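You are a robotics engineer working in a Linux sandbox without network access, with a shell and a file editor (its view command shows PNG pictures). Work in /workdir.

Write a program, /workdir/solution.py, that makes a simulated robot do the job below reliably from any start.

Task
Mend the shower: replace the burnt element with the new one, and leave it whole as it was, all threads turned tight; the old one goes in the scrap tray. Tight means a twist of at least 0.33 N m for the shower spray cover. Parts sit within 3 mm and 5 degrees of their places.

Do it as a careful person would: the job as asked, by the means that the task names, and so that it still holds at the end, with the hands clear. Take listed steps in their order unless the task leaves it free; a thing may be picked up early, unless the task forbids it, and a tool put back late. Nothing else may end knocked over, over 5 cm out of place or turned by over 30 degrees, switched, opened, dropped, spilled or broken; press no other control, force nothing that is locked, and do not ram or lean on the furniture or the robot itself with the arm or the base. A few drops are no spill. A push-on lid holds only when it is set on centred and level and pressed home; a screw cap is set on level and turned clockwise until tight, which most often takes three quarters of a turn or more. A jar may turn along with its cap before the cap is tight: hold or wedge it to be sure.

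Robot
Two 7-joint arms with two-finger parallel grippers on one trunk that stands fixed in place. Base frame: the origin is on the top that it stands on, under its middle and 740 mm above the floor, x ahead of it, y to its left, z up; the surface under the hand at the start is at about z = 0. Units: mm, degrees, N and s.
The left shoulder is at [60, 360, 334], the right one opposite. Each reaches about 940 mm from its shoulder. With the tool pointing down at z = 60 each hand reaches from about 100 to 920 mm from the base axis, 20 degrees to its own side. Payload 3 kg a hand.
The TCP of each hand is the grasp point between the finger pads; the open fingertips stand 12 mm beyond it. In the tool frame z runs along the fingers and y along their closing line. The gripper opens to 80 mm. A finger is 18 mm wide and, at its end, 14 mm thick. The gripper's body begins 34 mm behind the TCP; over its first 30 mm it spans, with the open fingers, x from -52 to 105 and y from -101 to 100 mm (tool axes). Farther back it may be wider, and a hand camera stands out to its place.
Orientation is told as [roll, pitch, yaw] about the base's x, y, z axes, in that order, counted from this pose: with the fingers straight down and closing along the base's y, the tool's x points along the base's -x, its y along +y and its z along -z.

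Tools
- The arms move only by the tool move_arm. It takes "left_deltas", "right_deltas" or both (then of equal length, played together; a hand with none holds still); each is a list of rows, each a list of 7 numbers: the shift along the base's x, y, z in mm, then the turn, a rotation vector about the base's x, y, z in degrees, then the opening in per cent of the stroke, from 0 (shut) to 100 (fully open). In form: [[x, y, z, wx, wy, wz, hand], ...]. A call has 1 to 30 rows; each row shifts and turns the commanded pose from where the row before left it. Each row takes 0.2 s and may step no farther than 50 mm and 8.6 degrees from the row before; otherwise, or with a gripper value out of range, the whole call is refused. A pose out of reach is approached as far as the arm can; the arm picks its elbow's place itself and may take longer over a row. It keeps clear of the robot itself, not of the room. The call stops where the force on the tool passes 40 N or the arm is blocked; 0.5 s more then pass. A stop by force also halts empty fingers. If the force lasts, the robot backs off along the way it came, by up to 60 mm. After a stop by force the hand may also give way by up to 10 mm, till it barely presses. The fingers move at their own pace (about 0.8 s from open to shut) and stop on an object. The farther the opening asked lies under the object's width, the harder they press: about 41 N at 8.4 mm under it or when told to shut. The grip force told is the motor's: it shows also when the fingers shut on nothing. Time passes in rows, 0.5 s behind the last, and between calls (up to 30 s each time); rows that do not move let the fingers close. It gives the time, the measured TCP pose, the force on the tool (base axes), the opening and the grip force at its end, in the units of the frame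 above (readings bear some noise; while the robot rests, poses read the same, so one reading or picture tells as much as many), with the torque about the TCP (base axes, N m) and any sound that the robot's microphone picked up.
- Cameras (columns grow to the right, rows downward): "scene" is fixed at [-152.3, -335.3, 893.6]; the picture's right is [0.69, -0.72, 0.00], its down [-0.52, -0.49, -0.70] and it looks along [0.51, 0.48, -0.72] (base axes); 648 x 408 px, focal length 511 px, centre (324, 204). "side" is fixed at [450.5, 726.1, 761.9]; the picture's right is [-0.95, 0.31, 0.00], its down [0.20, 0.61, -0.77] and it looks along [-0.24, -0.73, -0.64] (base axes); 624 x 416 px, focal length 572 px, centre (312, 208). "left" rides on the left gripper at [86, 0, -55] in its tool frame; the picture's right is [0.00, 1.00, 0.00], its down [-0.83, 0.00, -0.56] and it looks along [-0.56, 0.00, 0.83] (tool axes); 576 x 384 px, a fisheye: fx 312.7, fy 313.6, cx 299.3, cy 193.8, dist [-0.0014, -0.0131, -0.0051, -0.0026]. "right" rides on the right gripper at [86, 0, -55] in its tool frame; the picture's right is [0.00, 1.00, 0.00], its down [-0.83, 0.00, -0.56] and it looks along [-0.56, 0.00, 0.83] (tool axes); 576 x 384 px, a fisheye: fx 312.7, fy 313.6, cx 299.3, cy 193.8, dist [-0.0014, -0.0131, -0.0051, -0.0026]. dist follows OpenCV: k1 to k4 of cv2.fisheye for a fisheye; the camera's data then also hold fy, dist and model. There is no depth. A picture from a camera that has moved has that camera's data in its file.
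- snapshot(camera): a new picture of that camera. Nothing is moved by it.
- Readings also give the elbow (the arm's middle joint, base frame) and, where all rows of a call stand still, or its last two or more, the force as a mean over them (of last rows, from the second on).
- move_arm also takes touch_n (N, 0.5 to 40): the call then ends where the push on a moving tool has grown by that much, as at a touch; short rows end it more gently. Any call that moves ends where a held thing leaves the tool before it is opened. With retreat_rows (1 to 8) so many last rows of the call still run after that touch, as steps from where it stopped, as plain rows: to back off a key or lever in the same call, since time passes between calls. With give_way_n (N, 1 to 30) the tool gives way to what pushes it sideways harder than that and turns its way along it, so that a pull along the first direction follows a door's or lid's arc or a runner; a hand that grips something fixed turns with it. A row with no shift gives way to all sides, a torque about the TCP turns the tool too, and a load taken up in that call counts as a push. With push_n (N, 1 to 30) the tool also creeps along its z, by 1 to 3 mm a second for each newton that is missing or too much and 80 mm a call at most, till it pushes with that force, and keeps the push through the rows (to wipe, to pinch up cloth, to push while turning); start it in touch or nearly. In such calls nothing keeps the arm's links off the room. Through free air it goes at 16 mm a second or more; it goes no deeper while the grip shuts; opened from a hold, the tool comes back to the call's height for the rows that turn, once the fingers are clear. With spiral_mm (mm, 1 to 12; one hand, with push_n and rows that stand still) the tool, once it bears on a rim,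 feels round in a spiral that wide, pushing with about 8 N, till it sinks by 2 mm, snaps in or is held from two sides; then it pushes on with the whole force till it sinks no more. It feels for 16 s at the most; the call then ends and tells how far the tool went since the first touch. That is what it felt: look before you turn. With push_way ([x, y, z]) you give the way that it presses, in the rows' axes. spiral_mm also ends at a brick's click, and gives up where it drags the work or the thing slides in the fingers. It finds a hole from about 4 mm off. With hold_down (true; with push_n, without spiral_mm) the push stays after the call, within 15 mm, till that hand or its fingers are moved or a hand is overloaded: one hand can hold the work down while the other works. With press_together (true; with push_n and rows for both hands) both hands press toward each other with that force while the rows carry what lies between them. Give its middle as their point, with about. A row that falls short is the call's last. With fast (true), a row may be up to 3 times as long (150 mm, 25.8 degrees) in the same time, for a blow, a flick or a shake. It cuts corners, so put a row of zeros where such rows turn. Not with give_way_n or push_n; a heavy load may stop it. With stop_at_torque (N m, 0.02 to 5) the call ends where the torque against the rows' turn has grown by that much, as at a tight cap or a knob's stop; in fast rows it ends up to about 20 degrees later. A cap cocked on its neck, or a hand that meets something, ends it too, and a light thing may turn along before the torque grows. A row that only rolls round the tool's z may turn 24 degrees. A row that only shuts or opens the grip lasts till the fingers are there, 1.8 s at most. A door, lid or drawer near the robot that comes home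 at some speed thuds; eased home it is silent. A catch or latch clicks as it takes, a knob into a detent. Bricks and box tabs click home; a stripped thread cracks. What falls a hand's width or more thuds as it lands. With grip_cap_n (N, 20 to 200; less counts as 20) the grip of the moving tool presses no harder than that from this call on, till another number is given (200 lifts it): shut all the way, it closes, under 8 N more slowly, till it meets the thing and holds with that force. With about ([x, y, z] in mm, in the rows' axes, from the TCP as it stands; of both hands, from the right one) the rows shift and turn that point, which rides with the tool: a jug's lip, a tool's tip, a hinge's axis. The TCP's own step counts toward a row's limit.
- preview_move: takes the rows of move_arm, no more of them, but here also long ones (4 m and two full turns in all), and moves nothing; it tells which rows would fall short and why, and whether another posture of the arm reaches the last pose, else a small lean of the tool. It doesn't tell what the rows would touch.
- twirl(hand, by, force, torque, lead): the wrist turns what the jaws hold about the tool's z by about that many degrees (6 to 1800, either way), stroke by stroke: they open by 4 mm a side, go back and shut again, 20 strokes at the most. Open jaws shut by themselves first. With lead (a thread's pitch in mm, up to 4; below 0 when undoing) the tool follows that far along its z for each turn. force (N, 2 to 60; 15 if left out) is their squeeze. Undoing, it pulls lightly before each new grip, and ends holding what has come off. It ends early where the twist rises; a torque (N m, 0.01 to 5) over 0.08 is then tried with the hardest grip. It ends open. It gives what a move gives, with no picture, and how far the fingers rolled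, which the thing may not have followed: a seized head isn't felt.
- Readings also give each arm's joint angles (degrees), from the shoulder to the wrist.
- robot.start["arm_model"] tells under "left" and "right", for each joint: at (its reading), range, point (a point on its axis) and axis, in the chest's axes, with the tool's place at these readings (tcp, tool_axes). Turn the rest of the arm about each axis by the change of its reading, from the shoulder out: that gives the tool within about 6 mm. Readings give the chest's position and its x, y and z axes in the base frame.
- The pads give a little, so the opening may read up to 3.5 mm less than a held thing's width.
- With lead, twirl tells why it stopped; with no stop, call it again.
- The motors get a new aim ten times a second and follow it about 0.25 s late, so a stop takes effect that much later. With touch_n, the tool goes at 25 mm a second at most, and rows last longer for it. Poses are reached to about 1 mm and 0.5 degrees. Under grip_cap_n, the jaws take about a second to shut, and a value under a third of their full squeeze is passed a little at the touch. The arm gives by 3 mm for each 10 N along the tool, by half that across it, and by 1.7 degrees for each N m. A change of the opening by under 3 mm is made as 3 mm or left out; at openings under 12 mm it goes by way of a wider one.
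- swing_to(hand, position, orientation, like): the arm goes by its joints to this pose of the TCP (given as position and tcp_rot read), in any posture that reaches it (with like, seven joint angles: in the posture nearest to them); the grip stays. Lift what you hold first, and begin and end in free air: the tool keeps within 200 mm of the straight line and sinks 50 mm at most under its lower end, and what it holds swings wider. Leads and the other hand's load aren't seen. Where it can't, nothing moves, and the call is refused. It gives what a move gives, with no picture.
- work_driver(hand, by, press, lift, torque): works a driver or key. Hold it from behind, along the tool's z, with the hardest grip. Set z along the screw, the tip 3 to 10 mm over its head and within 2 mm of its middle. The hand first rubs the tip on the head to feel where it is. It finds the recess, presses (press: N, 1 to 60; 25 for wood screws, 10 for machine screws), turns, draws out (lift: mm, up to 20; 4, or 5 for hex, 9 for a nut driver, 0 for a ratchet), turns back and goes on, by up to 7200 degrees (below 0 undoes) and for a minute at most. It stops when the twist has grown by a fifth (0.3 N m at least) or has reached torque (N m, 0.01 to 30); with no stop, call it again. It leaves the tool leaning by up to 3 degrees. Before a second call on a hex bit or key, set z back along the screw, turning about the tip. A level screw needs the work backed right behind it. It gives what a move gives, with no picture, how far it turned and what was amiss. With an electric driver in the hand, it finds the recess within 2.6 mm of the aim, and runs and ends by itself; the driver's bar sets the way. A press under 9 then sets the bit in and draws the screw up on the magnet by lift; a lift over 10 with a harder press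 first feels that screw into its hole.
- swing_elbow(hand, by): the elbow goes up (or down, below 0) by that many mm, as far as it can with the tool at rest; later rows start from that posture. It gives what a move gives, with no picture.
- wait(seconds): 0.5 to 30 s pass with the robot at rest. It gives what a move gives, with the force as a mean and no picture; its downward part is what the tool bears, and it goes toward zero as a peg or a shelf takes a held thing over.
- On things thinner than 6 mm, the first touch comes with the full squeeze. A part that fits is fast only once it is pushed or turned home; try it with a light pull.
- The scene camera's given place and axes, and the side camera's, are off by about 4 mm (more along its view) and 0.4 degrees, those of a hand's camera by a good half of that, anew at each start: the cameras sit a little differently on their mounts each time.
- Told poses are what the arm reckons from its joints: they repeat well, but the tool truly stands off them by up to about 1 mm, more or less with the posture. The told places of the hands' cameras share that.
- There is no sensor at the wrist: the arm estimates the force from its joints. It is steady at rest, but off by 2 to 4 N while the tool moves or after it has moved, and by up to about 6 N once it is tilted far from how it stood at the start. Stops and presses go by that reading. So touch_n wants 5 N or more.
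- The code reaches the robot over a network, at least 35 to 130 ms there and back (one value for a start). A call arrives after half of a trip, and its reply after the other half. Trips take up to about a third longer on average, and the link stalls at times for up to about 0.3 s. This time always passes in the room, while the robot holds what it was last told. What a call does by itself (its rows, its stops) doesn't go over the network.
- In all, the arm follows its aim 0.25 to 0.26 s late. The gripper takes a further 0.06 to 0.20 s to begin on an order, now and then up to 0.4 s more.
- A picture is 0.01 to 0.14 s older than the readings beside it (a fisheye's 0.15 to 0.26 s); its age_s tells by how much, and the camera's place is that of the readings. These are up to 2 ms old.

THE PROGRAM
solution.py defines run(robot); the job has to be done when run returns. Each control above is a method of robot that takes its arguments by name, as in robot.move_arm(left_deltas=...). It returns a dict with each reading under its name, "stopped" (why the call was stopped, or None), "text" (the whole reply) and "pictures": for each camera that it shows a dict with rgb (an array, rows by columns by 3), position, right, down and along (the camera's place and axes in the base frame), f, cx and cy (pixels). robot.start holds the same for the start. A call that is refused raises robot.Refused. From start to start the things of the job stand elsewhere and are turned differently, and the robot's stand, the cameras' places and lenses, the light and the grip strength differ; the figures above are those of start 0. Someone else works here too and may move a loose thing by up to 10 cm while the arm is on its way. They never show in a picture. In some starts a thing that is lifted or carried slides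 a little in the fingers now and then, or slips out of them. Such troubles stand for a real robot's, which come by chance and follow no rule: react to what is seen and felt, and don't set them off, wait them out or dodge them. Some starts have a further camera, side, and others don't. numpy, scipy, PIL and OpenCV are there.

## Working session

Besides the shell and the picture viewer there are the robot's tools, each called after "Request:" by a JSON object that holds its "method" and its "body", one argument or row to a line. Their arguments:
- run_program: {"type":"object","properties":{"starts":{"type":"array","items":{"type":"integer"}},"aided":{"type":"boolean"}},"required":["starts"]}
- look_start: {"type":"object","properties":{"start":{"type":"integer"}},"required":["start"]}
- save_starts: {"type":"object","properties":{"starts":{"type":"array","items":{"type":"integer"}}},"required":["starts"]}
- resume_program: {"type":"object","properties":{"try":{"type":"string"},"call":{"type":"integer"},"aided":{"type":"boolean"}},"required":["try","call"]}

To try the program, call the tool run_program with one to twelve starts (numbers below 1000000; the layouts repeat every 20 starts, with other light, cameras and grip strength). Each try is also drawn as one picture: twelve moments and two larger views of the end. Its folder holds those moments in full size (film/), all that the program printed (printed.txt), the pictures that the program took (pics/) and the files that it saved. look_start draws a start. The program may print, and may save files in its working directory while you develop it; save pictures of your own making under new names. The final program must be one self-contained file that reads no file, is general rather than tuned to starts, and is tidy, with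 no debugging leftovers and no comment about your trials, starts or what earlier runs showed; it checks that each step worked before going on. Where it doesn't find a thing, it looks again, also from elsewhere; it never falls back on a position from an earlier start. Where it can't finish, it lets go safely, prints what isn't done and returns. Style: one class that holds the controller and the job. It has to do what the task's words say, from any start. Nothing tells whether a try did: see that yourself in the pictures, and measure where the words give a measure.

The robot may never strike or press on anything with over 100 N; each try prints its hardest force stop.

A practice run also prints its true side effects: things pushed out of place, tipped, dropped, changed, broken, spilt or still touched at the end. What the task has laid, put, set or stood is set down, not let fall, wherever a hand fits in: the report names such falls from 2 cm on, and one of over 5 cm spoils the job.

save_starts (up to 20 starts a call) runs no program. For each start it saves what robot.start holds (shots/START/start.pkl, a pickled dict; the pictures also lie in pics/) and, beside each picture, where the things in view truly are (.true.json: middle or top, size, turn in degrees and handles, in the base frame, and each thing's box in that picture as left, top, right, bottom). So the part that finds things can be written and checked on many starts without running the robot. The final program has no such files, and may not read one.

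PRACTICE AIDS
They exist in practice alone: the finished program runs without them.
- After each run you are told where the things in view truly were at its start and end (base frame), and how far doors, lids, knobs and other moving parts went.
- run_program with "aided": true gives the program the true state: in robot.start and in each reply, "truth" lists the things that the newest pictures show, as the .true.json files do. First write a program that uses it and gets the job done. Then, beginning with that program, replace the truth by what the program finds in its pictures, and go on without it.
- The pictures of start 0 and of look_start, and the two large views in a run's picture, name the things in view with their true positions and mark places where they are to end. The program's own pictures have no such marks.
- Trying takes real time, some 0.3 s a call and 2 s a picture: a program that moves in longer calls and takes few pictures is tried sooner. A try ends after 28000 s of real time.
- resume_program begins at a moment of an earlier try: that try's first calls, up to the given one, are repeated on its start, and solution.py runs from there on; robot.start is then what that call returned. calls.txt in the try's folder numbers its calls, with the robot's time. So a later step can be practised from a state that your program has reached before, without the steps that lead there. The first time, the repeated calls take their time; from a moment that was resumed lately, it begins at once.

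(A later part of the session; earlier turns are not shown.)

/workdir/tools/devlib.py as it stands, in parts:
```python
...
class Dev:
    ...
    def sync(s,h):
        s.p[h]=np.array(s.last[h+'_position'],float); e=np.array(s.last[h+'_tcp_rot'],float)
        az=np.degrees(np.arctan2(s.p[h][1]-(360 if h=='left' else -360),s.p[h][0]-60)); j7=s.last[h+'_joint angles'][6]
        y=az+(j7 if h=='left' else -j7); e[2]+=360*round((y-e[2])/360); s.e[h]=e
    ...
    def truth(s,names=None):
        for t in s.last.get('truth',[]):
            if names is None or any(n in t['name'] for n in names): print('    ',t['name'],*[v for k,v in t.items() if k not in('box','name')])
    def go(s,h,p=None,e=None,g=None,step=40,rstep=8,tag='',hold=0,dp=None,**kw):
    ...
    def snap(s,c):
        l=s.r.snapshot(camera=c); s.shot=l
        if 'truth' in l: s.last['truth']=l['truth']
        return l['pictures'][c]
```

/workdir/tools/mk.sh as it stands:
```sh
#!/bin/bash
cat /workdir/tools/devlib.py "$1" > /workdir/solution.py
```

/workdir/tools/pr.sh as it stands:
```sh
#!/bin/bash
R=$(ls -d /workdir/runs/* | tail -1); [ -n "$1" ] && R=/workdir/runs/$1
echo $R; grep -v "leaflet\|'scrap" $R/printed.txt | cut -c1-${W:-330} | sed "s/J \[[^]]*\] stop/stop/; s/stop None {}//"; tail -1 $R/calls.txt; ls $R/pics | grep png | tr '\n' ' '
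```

Request:
{"method": "resume_program", "body": {
  "try": "010_start1",
  "call": 127,
  "aided": true
}}

```text
start 1: the program ran to its end; ended at 215 s after 31 calls; force stops 2, the hardest at 44 N; side effects: none; picture: runs/013_start1/film.png
truly, at the start (base frame, mm): new element middle [304.0, -244.0, 12.0], turned -52.0 degrees; shower spray cover middle [275.0, 0.0, 121.0], turned -90.0 degrees; scrap top [260.0, 185.0, 4.0], turned -90.0 degrees; electric shower leaflet middle [604.0, 23.0, 133.0], turned -91.0 degrees; scrap tray middle [260.0, 185.0, 15.0], turned -90.0 degrees
truly, at the end (base frame, mm): red shower seal middle [363.0, -126.0, 28.0], turned -89.0 degrees; shower strainer middle [401.0, 101.0, 6.0], turned -90.0 degrees; new element middle [347.0, -217.0, 12.0], turned -59.0 degrees; blue heating chamber middle [363.0, -126.0, 28.0], turned -89.0 degrees; shower spray cover middle [431.0, -301.0, 34.0], turned 32.0 degrees; burnt element middle [285.0, 176.0, 16.0], turned -169.0 degrees; scrap top [261.0, 182.0, 4.0], turned -90.0 degrees; electric shower leaflet middle [604.0, 23.0, 133.0], turned -91.0 degrees; scrap tray middle [261.0, 182.0, 15.0], turned -90.0 degrees
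16, -88] stop None {}
     new element [304.0, -244.0, 12.0] [23.0, 23.0, 47.0] -52.0 90 [-2.0, 25.0]
     burnt element [285.0, 176.0, 16.0] [23.0, 23.0, 47.0] -169.0 90 [0.0, 32.0]
 t 188.3 r [298.8, -0.3, 300.5] [0.2, -1.2, 0.0] F [-0.7, 0.2, -1.1] T [-0.06, -0.03, 0.06] w 44.2 0.1 J [-11, -41, 62, 141, 39, 66, 26] stop None {}
 t 191.4 r [419.4, -420.9, 399.7] [0.1, -1.0, -0.1] F [-0.1, 0.8, -0.3] T [-0.15, -0.21, -0.13] w 44.2 0.0 J [-29, -37, 16, 143, 10, 73, -19] stop None {}
 t 196.4 l [329.4, 1.5, 299.7] [-0.3, 0.1, -141.9] F [-0.1, -1.1, -0.1] T [0.33, 0.01, 0.05] w 43.9 0.1 J [49, -15, 4, 140, 1, 55, -90] stop None {}
 t 199.1 l [309.4, -237.6, 149.0] [0.1, 0.1, -141.9] F [0.3, 1.1, 0.7] T [-0.06, 0.07, -0.03] w 43.9 0.0 J [59, 30, 9, 105, -6, 46, -70] stop None {}
     new element [304.0, -244.0, 12.0] [23.0, 23.0, 47.0] -52.0 90 [-2.0, 25.0]
     burnt element [285.0, 176.0, 16.0] [23.0, 23.0, 47.0] -169.0 90 [0.0, 32.0]
 t 200.7 l [309.7, -238.1, 69.5] [0.1, 0.1, -141.9] F [0.4, 0.2, 0.8] T [0.12, -0.03, -0.02] w 43.9 0.0 J [60, 39, 8, 104, -9, 38, -69] stop None {}
 t 202.6 l [310.0, -237.9, 13.6] [0.1, 0.1, -141.9] F [-0.5, 0.6, -0.3] T [0.17, -0.14, 0.03] w 43.9 0.2 J [60, 46, 8, 102, -10, 33, -68] stop None {}
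 t 204.4 l [309.9, -237.9, 13.5] [0.1, 0.1, -141.9] F [-0.5, 0.6, -0.3] T [0.17, -0.14, 0.04] w 0.0 30.8 J [60, 46, 8, 102, -10, 33, -68] stop None {}
 t 207.2 l [309.6, -238.0, 199.1] [0.1, 0.1, -141.9] F [0.7, -0.6, -0.5] T [0.23, 0.15, 0.03] w 0.0 31.2 J [58, 26, 10, 104, -6, 51, -71] stop None {}
     new element [347.0, -217.0, 12.0] [23.0, 23.0, 47.0] -59.0 90 [-4.0, 28.0]
     burnt element [285.0, 176.0, 16.0] [23.0, 23.0, 47.0] -169.0 90 [0.0, 32.0]
 t 210.2 l [339.0, 0.8, 298.3] [0.0, -45.1, -90.0] F [0.5, 0.9, 0.5] T [0.02, 0.09, -0.09] w 0.0 31.2 J [45, -22, 4, 155, 73, 31, -102] stop None {}
     new element [347.0, -217.0, 12.0] [23.0, 23.0, 47.0] -59.0 90 [-4.0, 28.0]
     burnt element [285.0, 176.0, 16.0] [23.0, 23.0, 47.0] -169.0 90 [0.0, 32.0]
 t 213.2 r [339.5, -78.6, 377.3] [44.9, -0.7, -0.7] F [1.3, -3.4, 2.0] T [0.2, 0.18, 0.29] w 36.4 0.1 J [0, -47, 28, 157, 71, 66, -8] stop None {}
 t 214.7 r [339.7, -42.9, 342.0] [44.9, -0.7, -0.7] F [0.9, -2.8, 1.1] T [0.16, 0.15, 0.13] w 36.4 0.0 J [1, -41, 35, 156, 78, 58, -11] stop None {}
     new element [347.0, -217.0, 12.0] [23.0, 23.0, 47.0] -59.0 90 [-4.0, 28.0]
     burnt element [285.0, 176.0, 16.0] [23.0, 23.0, 47.0] -169.0 90 [0.0, 32.0]
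every row is in reach
```

```bash
cd /workdir; R=$(ls -d runs/* | tail -1); cut -c1-260 $R/printed.txt | sed 's/T \[[^]]*\]//; s/\[23.0, 23.0, 47.0\]//; s/stop None {}//' | grep -v "^left_\|^right_\|^chest"; tail -2 $R/calls.txt; ls $R/pics/*.png | xargs -n1 basename | tr '\n' ' '
```

```text
 t 173.2 r [275.3, -0.5, 200.4] [0.0, -0.3, -0.1] F [-0.9, 0.4, -0.3]  w 21.6 40.0 J [-64, 17, 122, 151, -23, 41, 76] 
 t 175.0 l [419.4, 380.2, 330.1] [0.0, 0.0, -0.1] F [-0.2, -0.1, 0.0]  w 80.1 0.1 J [0, -34, -3, 151, -2, 62, -2] 
 t 178.0 r [260.5, 171.0, 200.2] [-0.4, -0.3, 90.1] F [-0.1, -0.9, -0.1]  w 21.3 40.1 J [-61, -20, 129, 122, 21, 46, -35] 
 t 179.8 r [260.7, 169.7, 97.7] [-0.8, -31.7, 90.3] F [1.0, -1.7, 0.0]  w 21.3 39.7 J [-88, -26, 162, 127, 103, 13, -112] stop stopped in row 6 (right hand): the force on the tool passed its limit at 40 N (the readings are from after the {}
 t 181.1 r [260.9, 169.1, 90.7] [-2.4, -28.6, 91.0] F [-0.4, -1.4, 0.2]  w 21.3 40.0 J [-85, -27, 160, 127, 97, 12, -105] stop stopped in row 3 (right hand): the force on the tool passed its limit at 44 N (the readings are from after the {
 t 182.5 r [260.3, 168.6, 88.5] [-2.3, -27.6, 90.9] F [0.0, 0.9, 4.0]  w 21.3 39.9 J [-82, -28, 157, 127, 95, 13, -102] stop stopped in row 4 (right hand): the force on the tool changed by as much as was asked; the commanded pose now l {
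     new element [304.0, -244.0, 12.0]  -52.0 90 [-2.0, 25.0]
     burnt element [262.0, 178.0, 71.0]  7.0 28 [44.0, 99.0]
 t 184.1 r [260.3, 168.5, 89.2] [-2.3, -27.9, 90.9] F [-0.5, 1.1, 4.4]  w 44.2 0.0 J [-82, -28, 157, 127, 96, 13, -103] 
 t 185.1 r [259.1, 169.8, 150.3] [-2.1, -28.4, 90.8] F [0.6, -1.9, 0.4]  w 44.2 0.1 J [-67, -21, 142, 132, 82, 16, -88] 
     new element [304.0, -244.0, 12.0]  -52.0 90 [-2.0, 25.0]
     burnt element [285.0, 176.0, 16.0]  -169.0 90 [0.0, 32.0]
 t 188.3 r [298.8, -0.3, 300.5] [0.2, -1.2, 0.0] F [-0.7, 0.2, -1.1]  w 44.2 0.1 J [-11, -41, 62, 141, 39, 66, 26] 
 t 191.4 r [419.4, -420.9, 399.7] [0.1, -1.0, -0.1] F [-0.1, 0.8, -0.3]  w 44.2 0.0 J [-29, -37, 16, 143, 10, 73, -19] 
 t 196.4 l [329.4, 1.5, 299.7] [-0.3, 0.1, -141.9] F [-0.1, -1.1, -0.1]  w 43.9 0.1 J [49, -15, 4, 140, 1, 55, -90] 
 t 199.1 l [309.4, -237.6, 149.0] [0.1, 0.1, -141.9] F [0.3, 1.1, 0.7]  w 43.9 0.0 J [59, 30, 9, 105, -6, 46, -70] 
     new element [304.0, -244.0, 12.0]  -52.0 90 [-2.0, 25.0]
     burnt element [285.0, 176.0, 16.0]  -169.0 90 [0.0, 32.0]
 t 200.7 l [309.7, -238.1, 69.5] [0.1, 0.1, -141.9] F [0.4, 0.2, 0.8]  w 43.9 0.0 J [60, 39, 8, 104, -9, 38, -69] 
 t 202.6 l [310.0, -237.9, 13.6] [0.1, 0.1, -141.9] F [-0.5, 0.6, -0.3]  w 43.9 0.2 J [60, 46, 8, 102, -10, 33, -68] 
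 t 204.4 l [309.9, -237.9, 13.5] [0.1, 0.1, -141.9] F [-0.5, 0.6, -0.3]  w 0.0 30.8 J [60, 46, 8, 102, -10, 33, -68] 
 t 207.2 l [309.6, -238.0, 199.1] [0.1, 0.1, -141.9] F [0.7, -0.6, -0.5]  w 0.0 31.2 J [58, 26, 10, 104, -6, 51, -71] 
     new element [347.0, -217.0, 12.0]  -59.0 90 [-4.0, 28.0]
     burnt element [285.0, 176.0, 16.0]  -169.0 90 [0.0, 32.0]
 t 210.2 l [339.0, 0.8, 298.3] [0.0, -45.1, -90.0] F [0.5, 0.9, 0.5]  w 0.0 31.2 J [45, -22, 4, 155, 73, 31, -102] 
     new element [347.0, -217.0, 12.0]  -59.0 90 [-4.0, 28.0]
     burnt element [285.0, 176.0, 16.0]  -169.0 90 [0.0, 32.0]
 t 213.2 r [339.5, -78.6, 377.3] [44.9, -0.7, -0.7] F [1.3, -3.4, 2.0]  w 36.4 0.1 J [0, -47, 28, 157, 71, 66, -8] 
 t 214.7 r [339.7, -42.9, 342.0] [44.9, -0.7, -0.7] F [0.9, -2.8, 1.1]  w 36.4 0.0 J [1, -41, 35, 156, 78, 58, -11] 
     new element [347.0, -217.0, 12.0]  -59.0 90 [-4.0, 28.0]
     burnt element [285.0, 176.0, 16.0]  -169.0 90 [0.0, 32.0]
every row is in reach
157 215.1 s snapshot
158 215.3 s preview_move
160_right.png 168_right.png 171_right.png 177_left.png 179_left.png 182_left.png 185_left.png 187_left.png 189_right.png 192_right.png 193_scene.png 194_side.png 
```

```bash
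cd /workdir; grep -n " 206.8\| 207" runs/012_start1/calls.txt; cat > exp/e12.py <<'EOF'
def run(robot):
    d=Dev(robot); h='right'; sh=d.show; quiet=lambda *a:None
    N=['seal','chamber']
    d.show=quiet
    d.go(h,g=60,hold=2); d.go(h,[275,0,200],[0,0,0],g=100)
    d.go(h,[363,-126,200]); d.go(h,[363,-126,46],hold=2); d.go(h,g=0,hold=2); d.go(h,[363,-126,200]); d.go(h,[275,0,200],hold=2); d.snap(h); d.truth(N)
    for dx,dy in [(0,0),(0,1.5),(0,2.5),(0,3.5),(0,0)]:
        d.show=quiet
        d.go(h,[275+dx,dy,146],step=10,hold=2); d.snap(h); print(dx,dy,d.last['right_position']); d.truth(N)
        d.show=sh
        for i in range(9):
            d.go(h,dp=[0,0,-2.5],step=1.5,hold=2)
            if d.last['right_wrist_force'][2]>(7 if d.last['right_position'][2]>134 else 25) or 'heard' in d.last: break
        d.snap(h); d.truth(N)
        d.show=quiet
        if dy or not 'done' in dir(): d.go(h,[275+dx,dy,146],step=3)
        done=1
    d.sync(h); d.go(h,g=100,hold=2); d.go(h,[275,0,200])
    d.go(h,[401,101,200]); d.go(h,[401,101,13.5],hold=2); d.go(h,g=0,hold=2); d.go(h,[401,101,200]); d.go(h,[275,0,200],hold=2)
    N=['strainer']
    for dx,dy in [(0,1.5),(0,2.5),(0,3.5),(0,0)]:
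        d.show=quiet
        d.go(h,[275+dx,dy,156],step=10,hold=2); d.snap(h); print(dx,dy,d.last['right_position']); d.truth(N)
        d.show=sh
        for i in range(6):
            d.go(h,dp=[0,0,-2.5],step=1.5,hold=2)
            if d.last['right_wrist_force'][2]>6: break
        d.snap(h); d.truth(N)
        d.show=quiet
        if dy: d.go(h,[275+dx,dy,156],step=3)
    d.sync(h); d.go(h,g=100,hold=2); d.go(h,[275,0,240]); d.snap(h); d.truth()
EOF
tools/mk.sh exp/e12.py; sed -n 150,160p runs/012_start1/calls.txt
```

```text
153:153 206.8 s move_arm
150 201.6 s snapshot
151 203.9 s move_arm
152 205.3 s move_arm
153 206.8 s move_arm
154 206.9 s snapshot
155 208.5 s move_arm
156 209.8 s move_arm
157 209.9 s snapshot
158 212.2 s move_arm
159 213.6 s move_arm
160 215.1 s move_arm
```

```bash
cd /workdir; sed -i 's/d.go(h,g=60,hold=2); d.go(h,\[275,0,200\],\[0,0,0\],g=100)/d.go(h,g=60,hold=2); d.go(h,dp=[0,0,40],hold=2); d.sync(h); d.go(h,[275,0,200],[0,0,0],g=100)/' exp/e12.py; tools/mk.sh exp/e12.py
```

```text
(no output)
```

Request:
{"method": "resume_program", "body": {
  "try": "012_start1",
  "call": 154,
  "aided": true
}}

```text
start 1: the program ran to its end; ended at 337 s after 104 calls; force stops 2, the hardest at 44 N; side effects: none; picture: runs/014_start1/film.png
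truly, at the start (base frame, mm): new element middle [304.0, -244.0, 12.0], turned -52.0 degrees; shower spray cover middle [275.0, 0.0, 121.0], turned -90.0 degrees; scrap top [260.0, 185.0, 4.0], turned -90.0 degrees; electric shower leaflet middle [604.0, 23.0, 133.0], turned -91.0 degrees; scrap tray middle [260.0, 185.0, 15.0], turned -90.0 degrees
truly, at the end (base frame, mm): red shower seal middle [275.0, 0.0, 113.0], turned -89.0 degrees; shower strainer middle [275.0, 1.0, 138.0], turned -90.0 degrees; new element middle [304.0, -244.0, 12.0], turned -52.0 degrees; blue heating chamber middle [275.0, 0.0, 113.0], turned -89.0 degrees; shower spray cover middle [431.0, -301.0, 34.0], turned 32.0 degrees; scrap top [260.0, 185.0, 4.0], turned -90.0 degrees; scrap tray middle [260.0, 185.0, 15.0], turned -90.0 degrees; electric shower leaflet middle [604.0, 23.0, 133.0], turned -91.0 degrees
 -0.2] w 48.6 39.8 J [-19, -6, 80, 151, 12, 32, 51] stop None {}
     shower strainer [275.0, 3.0, 144.0] [50.0, 50.0, 11.0] -90.0 1 [138.0, 151.0]
0 3.5 [275.2, 3.9, 156.4]
     shower strainer [275.0, 4.0, 150.0] [50.0, 50.0, 11.0] -90.0 1 [144.0, 156.0]
 t 318.7 r [275.2, 4.0, 154.2] [-0.8, 0.3, 0.0] F [-0.7, -0.2, 0.4] T [0.09, -0.11, -0.1] w 48.6 40.1 J [-17, -7, 78, 151, 14, 32, 50] stop None {}
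 t 320.1 r [275.4, 4.0, 152.3] [-0.9, 0.3, 0.0] F [0.0, -0.2, 2.0] T [-0.06, 0.33, -0.04] w 48.6 39.8 J [-18, -7, 80, 151, 12, 32, 50] stop None {}
 t 321.6 r [275.6, 4.4, 152.1] [-1.2, 0.3, 0.0] F [-2.0, -2.6, 9.3] T [-0.27, 0.08, 0.04] w 48.6 39.2 J [-19, -6, 80, 151, 11, 32, 51] stop None {}
     shower strainer [275.0, 4.0, 145.0] [50.0, 50.0, 11.0] -90.0 1 [139.0, 151.0]
0 0 [275.1, 0.4, 157.1]
     shower strainer [275.0, 1.0, 150.0] [50.0, 50.0, 11.0] -90.0 1 [145.0, 156.0]
 t 325.8 r [275.2, 0.5, 154.4] [-0.8, 0.3, 0.0] F [0.2, -0.5, 0.4] T [0.11, -0.21, -0.05] w 48.6 40.2 J [-15, -8, 77, 152, 15, 32, 48] stop None {}
 t 327.2 r [274.8, 0.7, 152.6] [-0.8, 0.3, 0.0] F [-0.1, -0.3, 0.3] T [-0.05, -0.1, 0.0] w 48.6 39.6 J [-16, -8, 78, 152, 14, 32, 49] stop None {}
 t 328.7 r [274.7, 0.8, 150.0] [-0.8, 0.3, 0.0] F [0.6, -0.5, 0.2] T [0.03, 0.08, -0.07] w 48.6 40.0 J [-18, -7, 79, 152, 13, 31, 50] stop None {}
 t 330.1 r [275.2, 0.7, 147.4] [-0.8, 0.3, 0.0] F [0.4, -0.2, 0.7] T [0.04, -0.14, -0.17] w 48.6 39.8 J [-20, -6, 80, 152, 11, 30, 51] stop None {}
 t 331.6 r [275.3, 0.5, 145.3] [-0.8, 0.3, 0.0] F [-0.5, -1.0, 1.1] T [0.26, -0.2, -0.09] w 48.6 40.0 J [-21, -5, 82, 152, 9, 30, 53] stop None {}
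 t 333.0 r [275.7, 1.1, 144.1] [-0.8, 0.5, 0.0] F [-5.6, -9.7, 16.3] T [0.28, -0.18, -0.25] w 48.6 39.6 J [-25, -4, 85, 152, 8, 30, 53] stop None {}
     shower strainer [275.0, 1.0, 138.0] [50.0, 50.0, 11.0] -90.0 0 [132.0, 143.0]
     red shower seal [275.0, 0.0, 113.0] [55.0, 55.0, 8.0] -89.0 0 [109.0, 117.0]
     shower strainer [275.0, 1.0, 138.0] [50.0, 50.0, 11.0] -90.0 0 [132.0, 143.0]
     new element [304.0, -244.0, 12.0] [23.0, 23.0, 47.0] -52.0 90 [-2.0, 25.0]
     blue heating chamber [275.0, 0.0, 113.0] [54.0, 54.0, 55.0] -89.0 0 [85.0, 140.0]
     shower spray cover [431.0, -301.0, 34.0] [101.0, 101.0, 67.0] 32.0 0 [0.0, 67.0]
     scrap [260.0, 185.0, 4.0] [114.0, 94.0] -90.0
     scrap tray [260.0, 185.0, 15.0] [120.0, 100.0, 30.0] -90.0 0 [0.0, 30.0]
     electric shower leaflet [604.0, 23.0, 133.0] [420.0, 193.0, 265.0] -91.0 0 [0.0, 265.0]
```

```bash
cd /workdir; W=200 tools/pr.sh | sed 's/T \[[^]]*\]//; s/\[5[0-9.]*, 5[0-9.]*, [0-9.]*\]//; s/\] \[[^]]*\] F/] F/' | grep -v png
```

```text
/workdir/runs/014_start1
     red shower seal [275.0, 0.0, 183.0]  -89.0 0 [179.0, 187.0]
     blue heating chamber [275.0, 0.0, 182.0]  -89.0 0 [155.0, 210.0]
0 0 [274.8, -0.7, 145.5]
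     red shower seal [275.0, 0.0, 129.0]  -89.0 0 [125.0, 133.0]
     blue heating chamber [275.0, -1.0, 128.0]  -89.0 0 [101.0, 156.0]
 t 224.4 r [274.6, -0.8, 143.0] F [0.1, 0.3, 1.5]  w 43.4 39.8 
 t 225.8 r [275.0, -1.0, 141.4] F [0.1, -0.5, -0.1]  w 43.4 39.7 
 t 227.3 r [275.0, -0.3, 138.0] F [0.0, -0.1, 0.8]  w 43.4 40.2 
 t 228.7 r [275.0, -0.5, 136.0] F [0.0, -0.2, 0.4]  w 43.4 39.4 
 t 230.2 r [274.8, -0.4, 133.6] F [-0.4, -0.1, 0.6]  w 43.4 39.5 
 t 231.6 r [274.8, -0.6, 131.6] F [0.8, 0.5, 0.7]  w 43.4 39.4 
 t 233.0 r [275.3, 0.4, 131.3] F [-1.3, -3.6, 11.5]  w 43.4 39.8 
 t 234.5 r [275.5, -0.1, 130.3] F [-8.7, -12.7, 29.1]  w 43.4 39.8 stop None {'heard': 'snap'}
     red shower seal [275.0, 0.0, 113.0]  -89.0 0 [109.0, 117.0]
     blue heating chamber [275.0, 0.0, 113.0]  -89.0 0 [85.0, 140.0]
0 1.5 [275.3, 0.8, 146.2]
     red shower seal [275.0, 1.0, 129.0]  -89.0 0 [125.0, 133.0]
     blue heating chamber [275.0, 1.0, 129.0]  -89.0 0 [101.0, 156.0]
 t 239.5 r [275.3, 0.6, 144.3] F [-1.3, -1.5, -0.1]  w 43.4 39.7 
 t 240.9 r [275.2, 1.4, 142.0] F [-0.5, -1.7, 0.5]  w 43.4 39.8 
 t 242.3 r [275.3, 1.5, 139.9] F [0.3, -0.1, -1.2]  w 43.4 40.0 
 t 243.8 r [275.2, 1.1, 137.0] F [-0.3, -0.4, 0.0]  w 43.4 39.7 
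 t 245.2 r [275.2, 0.8, 134.4] F [-0.6, -1.4, 0.7]  w 43.4 39.7 
 t 246.7 r [275.1, 0.2, 132.5] F [-0.1, -3.6, 0.7]  w 43.4 39.8 
 t 248.1 r [275.4, 0.7, 131.0] F [-2.9, -8.2, 9.1]  w 43.4 40.3 
 t 249.5 r [275.6, 0.9, 130.8] F [-4.3, -10.4, 19.2]  w 43.4 39.8 
 t 250.9 r [275.3, -0.0, 129.9] F [-2.1, -4.7, 3.7]  w 43.4 39.8 stop stopped in row 4 (right hand): the force on the tool pass
     red shower seal [275.0, 0.0, 113.0]  -89.0 0 [109.0, 117.0]
     blue heating chamber [275.0, 0.0, 113.0]  -89.0 0 [85.0, 140.0]
0 2.5 [275.2, 2.4, 146.1]
     red shower seal [275.0, 3.0, 129.0]  -89.0 0 [125.0, 134.0]
     blue heating chamber [275.0, 3.0, 129.0]  -89.0 0 [101.0, 157.0]
 t 255.7 r [275.0, 2.5, 143.9] F [-0.5, -0.9, -0.7]  w 43.4 39.6 
 t 257.1 r [275.1, 2.3, 141.5] F [-0.4, -1.3, 0.4]  w 43.4 39.3 
 t 258.5 r [275.1, 2.2, 139.2] F [0.5, -0.4, 1.0]  w 43.4 39.8 
 t 260.0 r [275.2, 2.1, 136.7] F [1.1, -3.0, 2.5]  w 43.4 40.2 
 t 261.4 r [275.4, 2.0, 136.0] F [0.8, -5.8, 11.8]  w 43.4 39.9 
     red shower seal [275.0, 2.0, 119.0]  -89.0 1 [115.0, 124.0]
     blue heating chamber [275.0, 2.0, 119.0]  -89.0 1 [91.0, 147.0]
0 3.5 [274.6, 3.4, 146.6]
     red shower seal [274.0, 4.0, 130.0]  -89.0 0 [126.0, 134.0]
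     blue heating chamber [274.0, 4.0, 129.0]  -89.0 0 [102.0, 157.0]
 t 266.0 r [274.5, 3.1, 144.5] F [-0.4, -0.1, -0.5]  w 43.4 39.7 
 t 267.5 r [274.6, 3.2, 142.1] F [-1.0, -0.3, 0.7]  w 43.4 39.8 
 t 268.9 r [274.8, 2.9, 139.0] F [0.0, 0.2, 0.6]  w 43.4 39.7 
 t 270.3 r [274.8, 3.2, 137.6] F [0.4, -1.4, 3.8]  w 43.4 39.9 
 t 271.8 r [275.5, 4.6, 137.2] F [-2.5, -5.2, 16.6]  w 43.4 40.2 
     red shower seal [275.0, 5.0, 121.0]  -89.0 1 [116.0, 125.0]
     blue heating chamber [275.0, 4.0, 120.0]  -89.0 1 [92.0, 148.0]
0 0 [275.2, 0.1, 147.3]
     red shower seal [275.0, 1.0, 131.0]  -89.0 1 [126.0, 135.0]
     blue heating chamber [275.0, 0.0, 130.0]  -89.0 1 [102.0, 158.0]
 t 276.4 r [275.1, 0.2, 145.2] F [0.2, 0.5, 0.2]  w 43.4 40.0 
 t 277.8 r [274.8, 0.1, 142.7] F [0.8, -0.3, 0.4]  w 43.4 39.4 
 t 279.2 r [274.9, 0.1, 139.7] F [-0.5, -0.2, 0.2]  w 43.4 40.0 
 t 280.7 r [274.8, 0.2, 137.6] F [-0.6, -0.1, 0.5]  w 43.4 39.7 
 t 282.1 r [274.7, -0.1, 135.5] F [-0.7, 0.5, 0.5]  w 43.4 39.2 
 t 283.6 r [274.8, -0.3, 132.8] F [1.3, -0.6, 0.4]  w 43.4 40.0 
 t 285.0 r [274.8, 0.1, 131.2] F [-0.9, -1.5, 2.5]  w 43.4 39.7 
 t 286.4 r [275.6, 0.7, 130.9] F [-3.0, -5.1, 15.2]  w 43.4 40.0 
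 t 287.9 r [275.4, 0.1, 129.8] F [-5.3, -12.2, 25.0]  w 43.4 39.9 stop None {'heard': 'snap'}
     red shower seal [275.0, 1.0, 113.0]  -89.0 0 [109.0, 117.0]
     blue heating chamber [275.0, 0.0, 113.0]  -89.0 0 [85.0, 140.0]
0 1.5 [275.4, 1.8, 156.1]
     shower strainer [275.0, 2.0, 149.0]  -90.0 0 [144.0, 155.0]
 t 304.5 r [275.3, 2.0, 153.6] F [0.1, 0.4, 1.6]  w 48.6 39.9 
 t 306.0 r [275.1, 2.0, 151.7] F [0.6, -0.1, 1.5]  w 48.6 40.2 
 t 307.4 r [275.6, 1.9, 150.8] F [0.1, -3.8, 9.2]  w 48.6 40.3 
     shower strainer [275.0, 2.0, 144.0]  -90.0 1 [138.0, 150.0]
0 2.5 [275.2, 2.8, 156.4]
     shower strainer [275.0, 3.0, 149.0]  -90.0 1 [143.0, 155.0]
 t 311.6 r [275.1, 3.0, 153.7] F [0.2, -0.1, 0.2]  w 48.6 39.7 
 t 313.1 r [274.7, 3.0, 152.3] F [-0.4, -0.3, 1.5]  w 48.6 39.5 
 t 314.5 r [275.5, 3.0, 151.3] F [-2.2, -4.9, 11.7]  w 48.6 39.8 
     shower strainer [275.0, 3.0, 144.0]  -90.0 1 [138.0, 151.0]
0 3.5 [275.2, 3.9, 156.4]
     shower strainer [275.0, 4.0, 150.0]  -90.0 1 [144.0, 156.0]
 t 318.7 r [275.2, 4.0, 154.2] F [-0.7, -0.2, 0.4]  w 48.6 40.1 
 t 320.1 r [275.4, 4.0, 152.3] F [0.0, -0.2, 2.0]  w 48.6 39.8 
 t 321.6 r [275.6, 4.4, 152.1] F [-2.0, -2.6, 9.3]  w 48.6 39.2 
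     shower strainer [275.0, 4.0, 145.0]  -90.0 1 [139.0, 151.0]
0 0 [275.1, 0.4, 157.1]
     shower strainer [275.0, 1.0, 150.0]  -90.0 1 [145.0, 156.0]
 t 325.8 r [275.2, 0.5, 154.4] F [0.2, -0.5, 0.4]  w 48.6 40.2 
 t 327.2 r [274.8, 0.7, 152.6] F [-0.1, -0.3, 0.3]  w 48.6 39.6 
 t 328.7 r [274.7, 0.8, 150.0] F [0.6, -0.5, 0.2]  w 48.6 40.0 
 t 330.1 r [275.2, 0.7, 147.4] F [0.4, -0.2, 0.7]  w 48.6 39.8 
 t 331.6 r [275.3, 0.5, 145.3] F [-0.5, -1.0, 1.1]  w 48.6 40.0 
 t 333.0 r [275.7, 1.1, 144.1] F [-5.6, -9.7, 16.3]  w 48.6 39.6 
     shower strainer [275.0, 1.0, 138.0]  -90.0 0 [132.0, 143.0]
     red shower seal [275.0, 0.0, 113.0]  -89.0 0 [109.0, 117.0]
     shower strainer [275.0, 1.0, 138.0]  -90.0 0 [132.0, 143.0]
     new element [304.0, -244.0, 12.0] [23.0, 23.0, 47.0] -52.0 90 [-2.0, 25.0]
     blue heating chamber [275.0, 0.0, 113.0]  -89.0 0 [85.0, 140.0]
     shower spray cover [431.0, -301.0, 34.0] [101.0, 101.0, 67.0] 32.0 0 [0.0, 67.0]
     scrap [260.0, 185.0, 4.0] [114.0, 94.0] -90.0
     scrap tray [260.0, 185.0, 15.0] [120.0, 100.0, 30.0] -90.0 0 [0.0, 30.0]
258 337.1 s snapshot
```

```bash
cd /workdir
cat > exp/e13.py <<'EOF'
def run(robot):
    d=Dev(robot); h='right'; sh=d.show; quiet=lambda *a:None
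    N=['cover']
    d.show=quiet
    d.go(h,[431,-301,240],[0,0,0]); d.go(h,[431,-301,58],hold=2); d.go(h,g=0,hold=2); d.go(h,[431,-301,230]); d.go(h,[275,0,230],[0,0,230],hold=2); d.snap(h); d.truth(N)
    for dx,dy in [(0,1.5),(0,2.5),(0,3.5),(0,0)]:
        d.show=quiet
        d.go(h,[275+dx,dy,170],step=10,hold=2); d.snap(h); print(dx,dy,d.last['right_position']); d.truth(N)
        d.show=sh
        for i in range(9):
            d.go(h,dp=[0,0,-3],step=1.5,hold=2)
            if d.last['right_wrist_force'][2]>6: break
        d.snap(h); d.truth(N)
        d.show=quiet
        if dy: d.go(h,[275+dx,dy,170],step=3)
    d.show=sh
    for k in range(5):
        for j in range(3):
            d.go(h,e=d.e[h]-[0,0,88],dp=[0,0,-.49],rstep=15,hold=2,stop_at_torque=0.35); d.snap(h); d.truth(N)
            if d.last['stopped']: print(d.last['text']); return
        d.show=quiet
        d.go(h,g=95,hold=2); d.go(h,e=d.e[h]+[0,0,264],dp=[0,0,1.5],hold=1); d.go(h,g=0,hold=2); d.go(h,dp=[0,0,-1.5])
        d.show=sh
EOF
tools/mk.sh exp/e13.py
```

```text
(no output)
```

Request:
{"method": "resume_program", "body": {
  "try": "014_start1",
  "call": 258,
  "aided": true
}}

```text
start 1: the program ran to its end; ended at 449 s after 74 calls; force stops 2, the hardest at 44 N; side effects: pe sieve is still touched; picture: runs/015_start1/film.png
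truly, at the start (base frame, mm): new element middle [304.0, -244.0, 12.0], turned -52.0 degrees; shower spray cover middle [275.0, 0.0, 121.0], turned -90.0 degrees; scrap top [260.0, 185.0, 4.0], turned -90.0 degrees; electric shower leaflet middle [604.0, 23.0, 133.0], turned -91.0 degrees; scrap tray middle [260.0, 185.0, 15.0], turned -90.0 degrees
truly, at the end (base frame, mm): red shower seal middle [275.0, 0.0, 113.0], turned -99.0 degrees; shower strainer middle [276.0, 0.0, 138.0], turned 69.0 degrees; new element middle [304.0, -244.0, 12.0], turned -52.0 degrees; blue heating chamber middle [275.0, 0.0, 113.0], turned -99.0 degrees; shower spray cover middle [476.0, -280.0, 34.0], turned 33.0 degrees; burnt element middle [275.0, 0.0, 110.0], turned -90.0 degrees; scrap top [260.0, 185.0, 4.0], turned -90.0 degrees; scrap tray middle [260.0, 185.0, 15.0], turned -90.0 degrees; electric shower leaflet middle [604.0, 23.0, 133.0], turned -91.0 degrees
top None {}
     shower spray cover [476.0, -280.0, 34.0] [101.0, 101.0, 67.0] 33.0 0 [0.0, 67.0]
 t 423.5 r [275.0, -0.0, 148.8] [0.1, 0.2, 141.7] F [2.9, -3.2, 7.4] T [0.1, -0.13, -0.02] w 48.1 40.0 J [35, -2, 24, 153, 1, 29, -83] stop None {}
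     shower spray cover [476.0, -280.0, 34.0] [101.0, 101.0, 67.0] 33.0 0 [0.0, 67.0]
 t 426.7 r [274.5, -0.2, 148.7] [0.0, 0.0, 53.9] F [-2.0, -3.3, 7.2] T [0.01, -0.11, 0.1] w 48.1 39.8 J [33, -2, 26, 153, 2, 29, 4] stop None {}
     shower spray cover [476.0, -280.0, 34.0] [101.0, 101.0, 67.0] 33.0 0 [0.0, 67.0]
 t 429.1 r [274.4, 1.0, 148.7] [0.2, 0.1, -34.3] F [0.4, -1.3, 8.7] T [0.22, 0.15, -0.08] w 48.1 39.9 J [31, -2, 28, 153, 2, 29, 92] stop None {}
     shower spray cover [476.0, -280.0, 34.0] [101.0, 101.0, 67.0] 33.0 0 [0.0, 67.0]
 t 444.2 r [275.0, 0.4, 146.2] [-0.1, 0.3, 142.1] F [1.6, 1.8, 4.1] T [-0.07, -0.08, 0.13] w 48.6 39.8 J [34, -1, 25, 153, 0, 28, -83] stop None {}
     shower spray cover [476.0, -280.0, 34.0] [101.0, 101.0, 67.0] 33.0 0 [0.0, 67.0]
 t 446.6 r [274.6, 0.8, 146.1] [-0.1, -0.2, 53.7] F [0.3, 0.9, 8.2] T [-0.1, 0.04, -0.26] w 48.6 39.7 J [33, -1, 27, 153, 1, 28, 5] stop None {}
     shower spray cover [476.0, -280.0, 34.0] [101.0, 101.0, 67.0] 33.0 0 [0.0, 67.0]
 t 448.6 r [275.1, -0.1, 146.1] [-0.1, -0.1, 10.5] F [-0.2, -1.3, 2.4] T [0.06, 0.06, 0.08] w 48.6 40.1 J [32, -1, 27, 153, 1, 28, 48] stop stopped in row 5 (right hand): the torque grew by the amount asked; the commanded pose is now the measured one {}
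     shower spray cover [476.0, -280.0, 34.0] [101.0, 101.0, 67.0] 33.0 0 [0.0, 67.0]
t: 448.6
left_position: [418.9, 300.7, 329.9]
left_tcp_rot: [-0.1, 0.0, -59.9]
left_wrist_force: [-0.3, 0.3, -0.6]
left_ft_torque: [0.15, -0.13, -0.09]
left_gripper_width: 80.1
left_grasp_force: 0.1
left_joint angles: [14.5, -32.9, -4.8, 150.8, -2.9, 62.1, -48.1]
left_elbow: [-38.0, 392.0, 644.0]
right_position: [275.1, -0.1, 146.1]
right_tcp_rot: [-0.1, -0.1, 10.5]
right_wrist_force: [-0.2, -1.3, 2.4]
right_ft_torque: [0.06, 0.06, 0.08]
right_gripper_width: 48.6
right_grasp_force: 40.1
right_joint angles: [32.0, -1.3, 27.4, 152.7, 1.0, 28.4, 48.0]
right_elbow: [96.1, -292.9, 652.0]
right joints allow a turn about the tool's z of: [70.0, -250.0]
chest position: [0.1, 0.2, 334.0]
chest axes: [[1.0, 0.0, 0.0], [0.0, 1.0, 0.0], [0.0, 0.0, 1.0]]
stops so far: 2, the hardest at 44 N
stopped in row 5 (right hand): the torque grew by the amount asked; the commanded pose is now the measured one
```

```bash
cd /workdir; W=260 tools/pr.sh | sed 's/\[101[0-9.]*, 1[0-9.]*, [0-9.]*\]//; s/shower spray//' | grep -v "png\|^left_\|^chest"
```

```text
/workdir/runs/015_start1
      cover [476.0, -280.0, 34.0]  33.0 0 [0.0, 67.0]
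0 1.5 [274.1, 1.5, 169.3]
      cover [476.0, -280.0, 34.0]  33.0 0 [0.0, 67.0]
 t 356.6 r [274.0, 1.7, 165.9] [0.0, 0.4, -130.1] F [0.1, -0.7, 1.3] T [0.11, 0.04, -0.07] w 0.0 31.1 
 t 358.1 r [274.0, 1.8, 163.3] [0.0, 0.4, -130.1] F [0.1, -0.6, 0.7] T [0.04, -0.13, -0.18] w 0.0 31.1 
 t 359.5 r [274.1, 1.5, 160.2] [0.0, 0.4, -130.1] F [0.0, -0.4, 0.7] T [-0.05, 0.0, 0.05] w 0.0 31.1 
 t 360.9 r [273.9, 1.9, 156.9] [0.0, 0.4, -130.1] F [-0.5, 0.8, 0.3] T [0.11, -0.27, 0.06] w 0.0 31.5 
 t 362.4 r [273.9, 1.7, 155.1] [0.0, 0.4, -130.1] F [-0.5, -0.3, 2.7] T [-0.01, -0.01, 0.03] w 0.0 31.0 
 t 363.8 r [274.0, 1.8, 155.0] [0.1, 0.3, -130.1] F [-2.4, -3.2, 11.3] T [-0.09, 0.05, 0.03] w 0.0 31.3 
      cover [476.0, -280.0, 34.0]  33.0 0 [0.0, 67.0]
0 2.5 [274.6, 2.4, 168.8]
      cover [476.0, -280.0, 34.0]  33.0 0 [0.0, 67.0]
 t 368.6 r [274.4, 2.5, 166.5] [0.0, 0.4, -130.1] F [-0.9, -0.3, -0.1] T [0.14, -0.06, 0.0] w 0.0 31.1 
 t 370.0 r [274.4, 2.5, 163.0] [0.0, 0.4, -130.1] F [0.1, -0.4, 1.0] T [-0.12, -0.11, -0.02] w 0.0 31.1 
 t 371.5 r [274.5, 2.6, 160.5] [0.0, 0.4, -130.1] F [-0.2, -0.2, 0.7] T [-0.03, -0.07, 0.11] w 0.0 31.0 
 t 372.9 r [274.4, 2.7, 157.5] [0.0, 0.4, -130.1] F [-0.4, 0.2, 1.4] T [-0.11, -0.09, -0.05] w 0.0 31.2 
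 t 374.4 r [274.4, 2.7, 155.1] [0.0, 0.4, -130.1] F [0.4, 0.0, 3.9] T [0.03, 0.12, -0.1] w 0.0 30.8 
 t 375.8 r [274.5, 2.7, 155.0] [0.1, 0.3, -130.1] F [-1.5, -3.0, 12.5] T [-0.04, 0.16, -0.12] w 0.0 31.2 
      cover [476.0, -280.0, 34.0]  33.0 0 [0.0, 67.0]
0 3.5 [274.5, 3.6, 169.1]
      cover [476.0, -280.0, 34.0]  33.0 0 [0.0, 67.0]
 t 380.6 r [274.2, 3.3, 166.3] [0.0, 0.4, -130.1] F [-1.0, -0.1, 0.0] T [0.06, -0.08, 0.0] w 0.0 30.9 
 t 382.1 r [274.4, 3.4, 163.4] [0.0, 0.4, -130.1] F [-0.7, 0.0, 0.7] T [0.11, -0.11, 0.09] w 0.0 30.9 
 t 383.5 r [274.2, 3.3, 160.3] [0.0, 0.4, -130.1] F [-1.1, -0.3, 0.4] T [0.07, -0.28, 0.22] w 0.0 31.3 
 t 384.9 r [274.0, 3.5, 157.0] [0.0, 0.4, -130.1] F [-0.2, -0.8, 1.3] T [0.23, -0.24, 0.06] w 0.0 31.2 
 t 386.4 r [274.1, 3.5, 155.1] [0.0, 0.4, -130.1] F [-0.2, -1.7, 3.2] T [0.18, -0.17, -0.07] w 0.0 30.6 
 t 387.8 r [274.1, 3.6, 155.0] [0.1, 0.3, -130.1] F [-2.0, -4.6, 12.3] T [0.11, -0.13, -0.05] w 0.0 30.9 
      cover [476.0, -280.0, 34.0]  33.0 0 [0.0, 67.0]
0 0 [274.3, 0.1, 168.9]
      cover [476.0, -280.0, 34.0]  33.0 0 [0.0, 67.0]
 t 392.6 r [274.3, 0.3, 166.7] [0.0, 0.4, -130.1] F [-0.2, 0.1, 0.4] T [-0.05, -0.06, 0.13] w 0.0 31.0 
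 t 394.1 r [274.2, 0.3, 163.3] [0.0, 0.4, -130.1] F [-0.3, -0.2, 0.8] T [0.0, -0.29, -0.08] w 0.0 31.4 
 t 395.5 r [274.0, 0.3, 160.4] [0.0, 0.4, -130.1] F [-1.4, -0.2, 1.2] T [-0.02, -0.31, -0.03] w 0.0 31.0 
 t 396.9 r [274.3, 0.4, 157.0] [0.0, 0.4, -130.1] F [-0.8, -0.5, 0.8] T [0.07, -0.11, 0.05] w 0.0 31.1 
 t 398.4 r [274.1, 0.4, 155.1] [0.0, 0.4, -130.1] F [-0.8, -1.1, 3.8] T [0.17, -0.02, 0.13] w 0.0 30.6 
 t 399.8 r [274.2, 0.4, 155.0] [0.0, 0.5, -130.1] F [-2.0, -1.3, 11.7] T [0.15, 0.02, 0.1] w 0.0 31.4 
      cover [476.0, -280.0, 34.0]  33.0 0 [0.0, 67.0]
 t 402.2 r [275.8, 0.5, 155.0] [-0.2, 0.0, 141.9] F [1.2, -0.5, 11.0] T [0.15, -0.07, 0.1] w 0.0 31.2 
      cover [476.0, -280.0, 34.0]  33.0 0 [0.0, 67.0]
 t 404.7 r [275.8, 0.7, 154.9] [-0.1, -0.2, 54.1] F [0.3, -1.9, 13.8] T [0.19, 0.05, -0.1] w 0.0 31.6 
      cover [476.0, -280.0, 34.0]  33.0 0 [0.0, 67.0]
 t 407.9 r [277.7, -0.5, 155.0] [0.1, 0.0, -34.2] F [5.5, -7.4, 15.7] T [-0.06, -0.06, -0.04] w 0.0 31.0 
      cover [476.0, -280.0, 34.0]  33.0 0 [0.0, 67.0]
 t 423.5 r [275.0, -0.0, 148.8] [0.1, 0.2, 141.7] F [2.9, -3.2, 7.4] T [0.1, -0.13, -0.02] w 48.1 40.0 
      cover [476.0, -280.0, 34.0]  33.0 0 [0.0, 67.0]
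 t 426.7 r [274.5, -0.2, 148.7] [0.0, 0.0, 53.9] F [-2.0, -3.3, 7.2] T [0.01, -0.11, 0.1] w 48.1 39.8 
      cover [476.0, -280.0, 34.0]  33.0 0 [0.0, 67.0]
 t 429.1 r [274.4, 1.0, 148.7] [0.2, 0.1, -34.3] F [0.4, -1.3, 8.7] T [0.22, 0.15, -0.08] w 48.1 39.9 
      cover [476.0, -280.0, 34.0]  33.0 0 [0.0, 67.0]
 t 444.2 r [275.0, 0.4, 146.2] [-0.1, 0.3, 142.1] F [1.6, 1.8, 4.1] T [-0.07, -0.08, 0.13] w 48.6 39.8 
      cover [476.0, -280.0, 34.0]  33.0 0 [0.0, 67.0]
 t 446.6 r [274.6, 0.8, 146.1] [-0.1, -0.2, 53.7] F [0.3, 0.9, 8.2] T [-0.1, 0.04, -0.26] w 48.6 39.7 
      cover [476.0, -280.0, 34.0]  33.0 0 [0.0, 67.0]
 t 448.6 r [275.1, -0.1, 146.1] [-0.1, -0.1, 10.5] F [-0.2, -1.3, 2.4] T [0.06, 0.06, 0.08] w 48.6 40.1 stop stopped in row 5 (right hand): the torque grew by the amount asked; the commanded pose is now the measured one {}
      cover [476.0, -280.0, 34.0]  33.0 0 [0.0, 67.0]
t: 448.6
right_position: [275.1, -0.1, 146.1]
right_tcp_rot: [-0.1, -0.1, 10.5]
right_wrist_force: [-0.2, -1.3, 2.4]
right_ft_torque: [0.06, 0.06, 0.08]
right_gripper_width: 48.6
right_grasp_force: 40.1
right_joint angles: [32.0, -1.3, 27.4, 152.7, 1.0, 28.4, 48.0]
right_elbow: [96.1, -292.9, 652.0]
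right joints allow a turn about the tool's z of: [70.0, -250.0]
stops so far: 2, the hardest at 44 N
stopped in row 5 (right hand): the torque grew by the amount asked; the commanded pose is now the measured one
332 448.7 s snapshot
```

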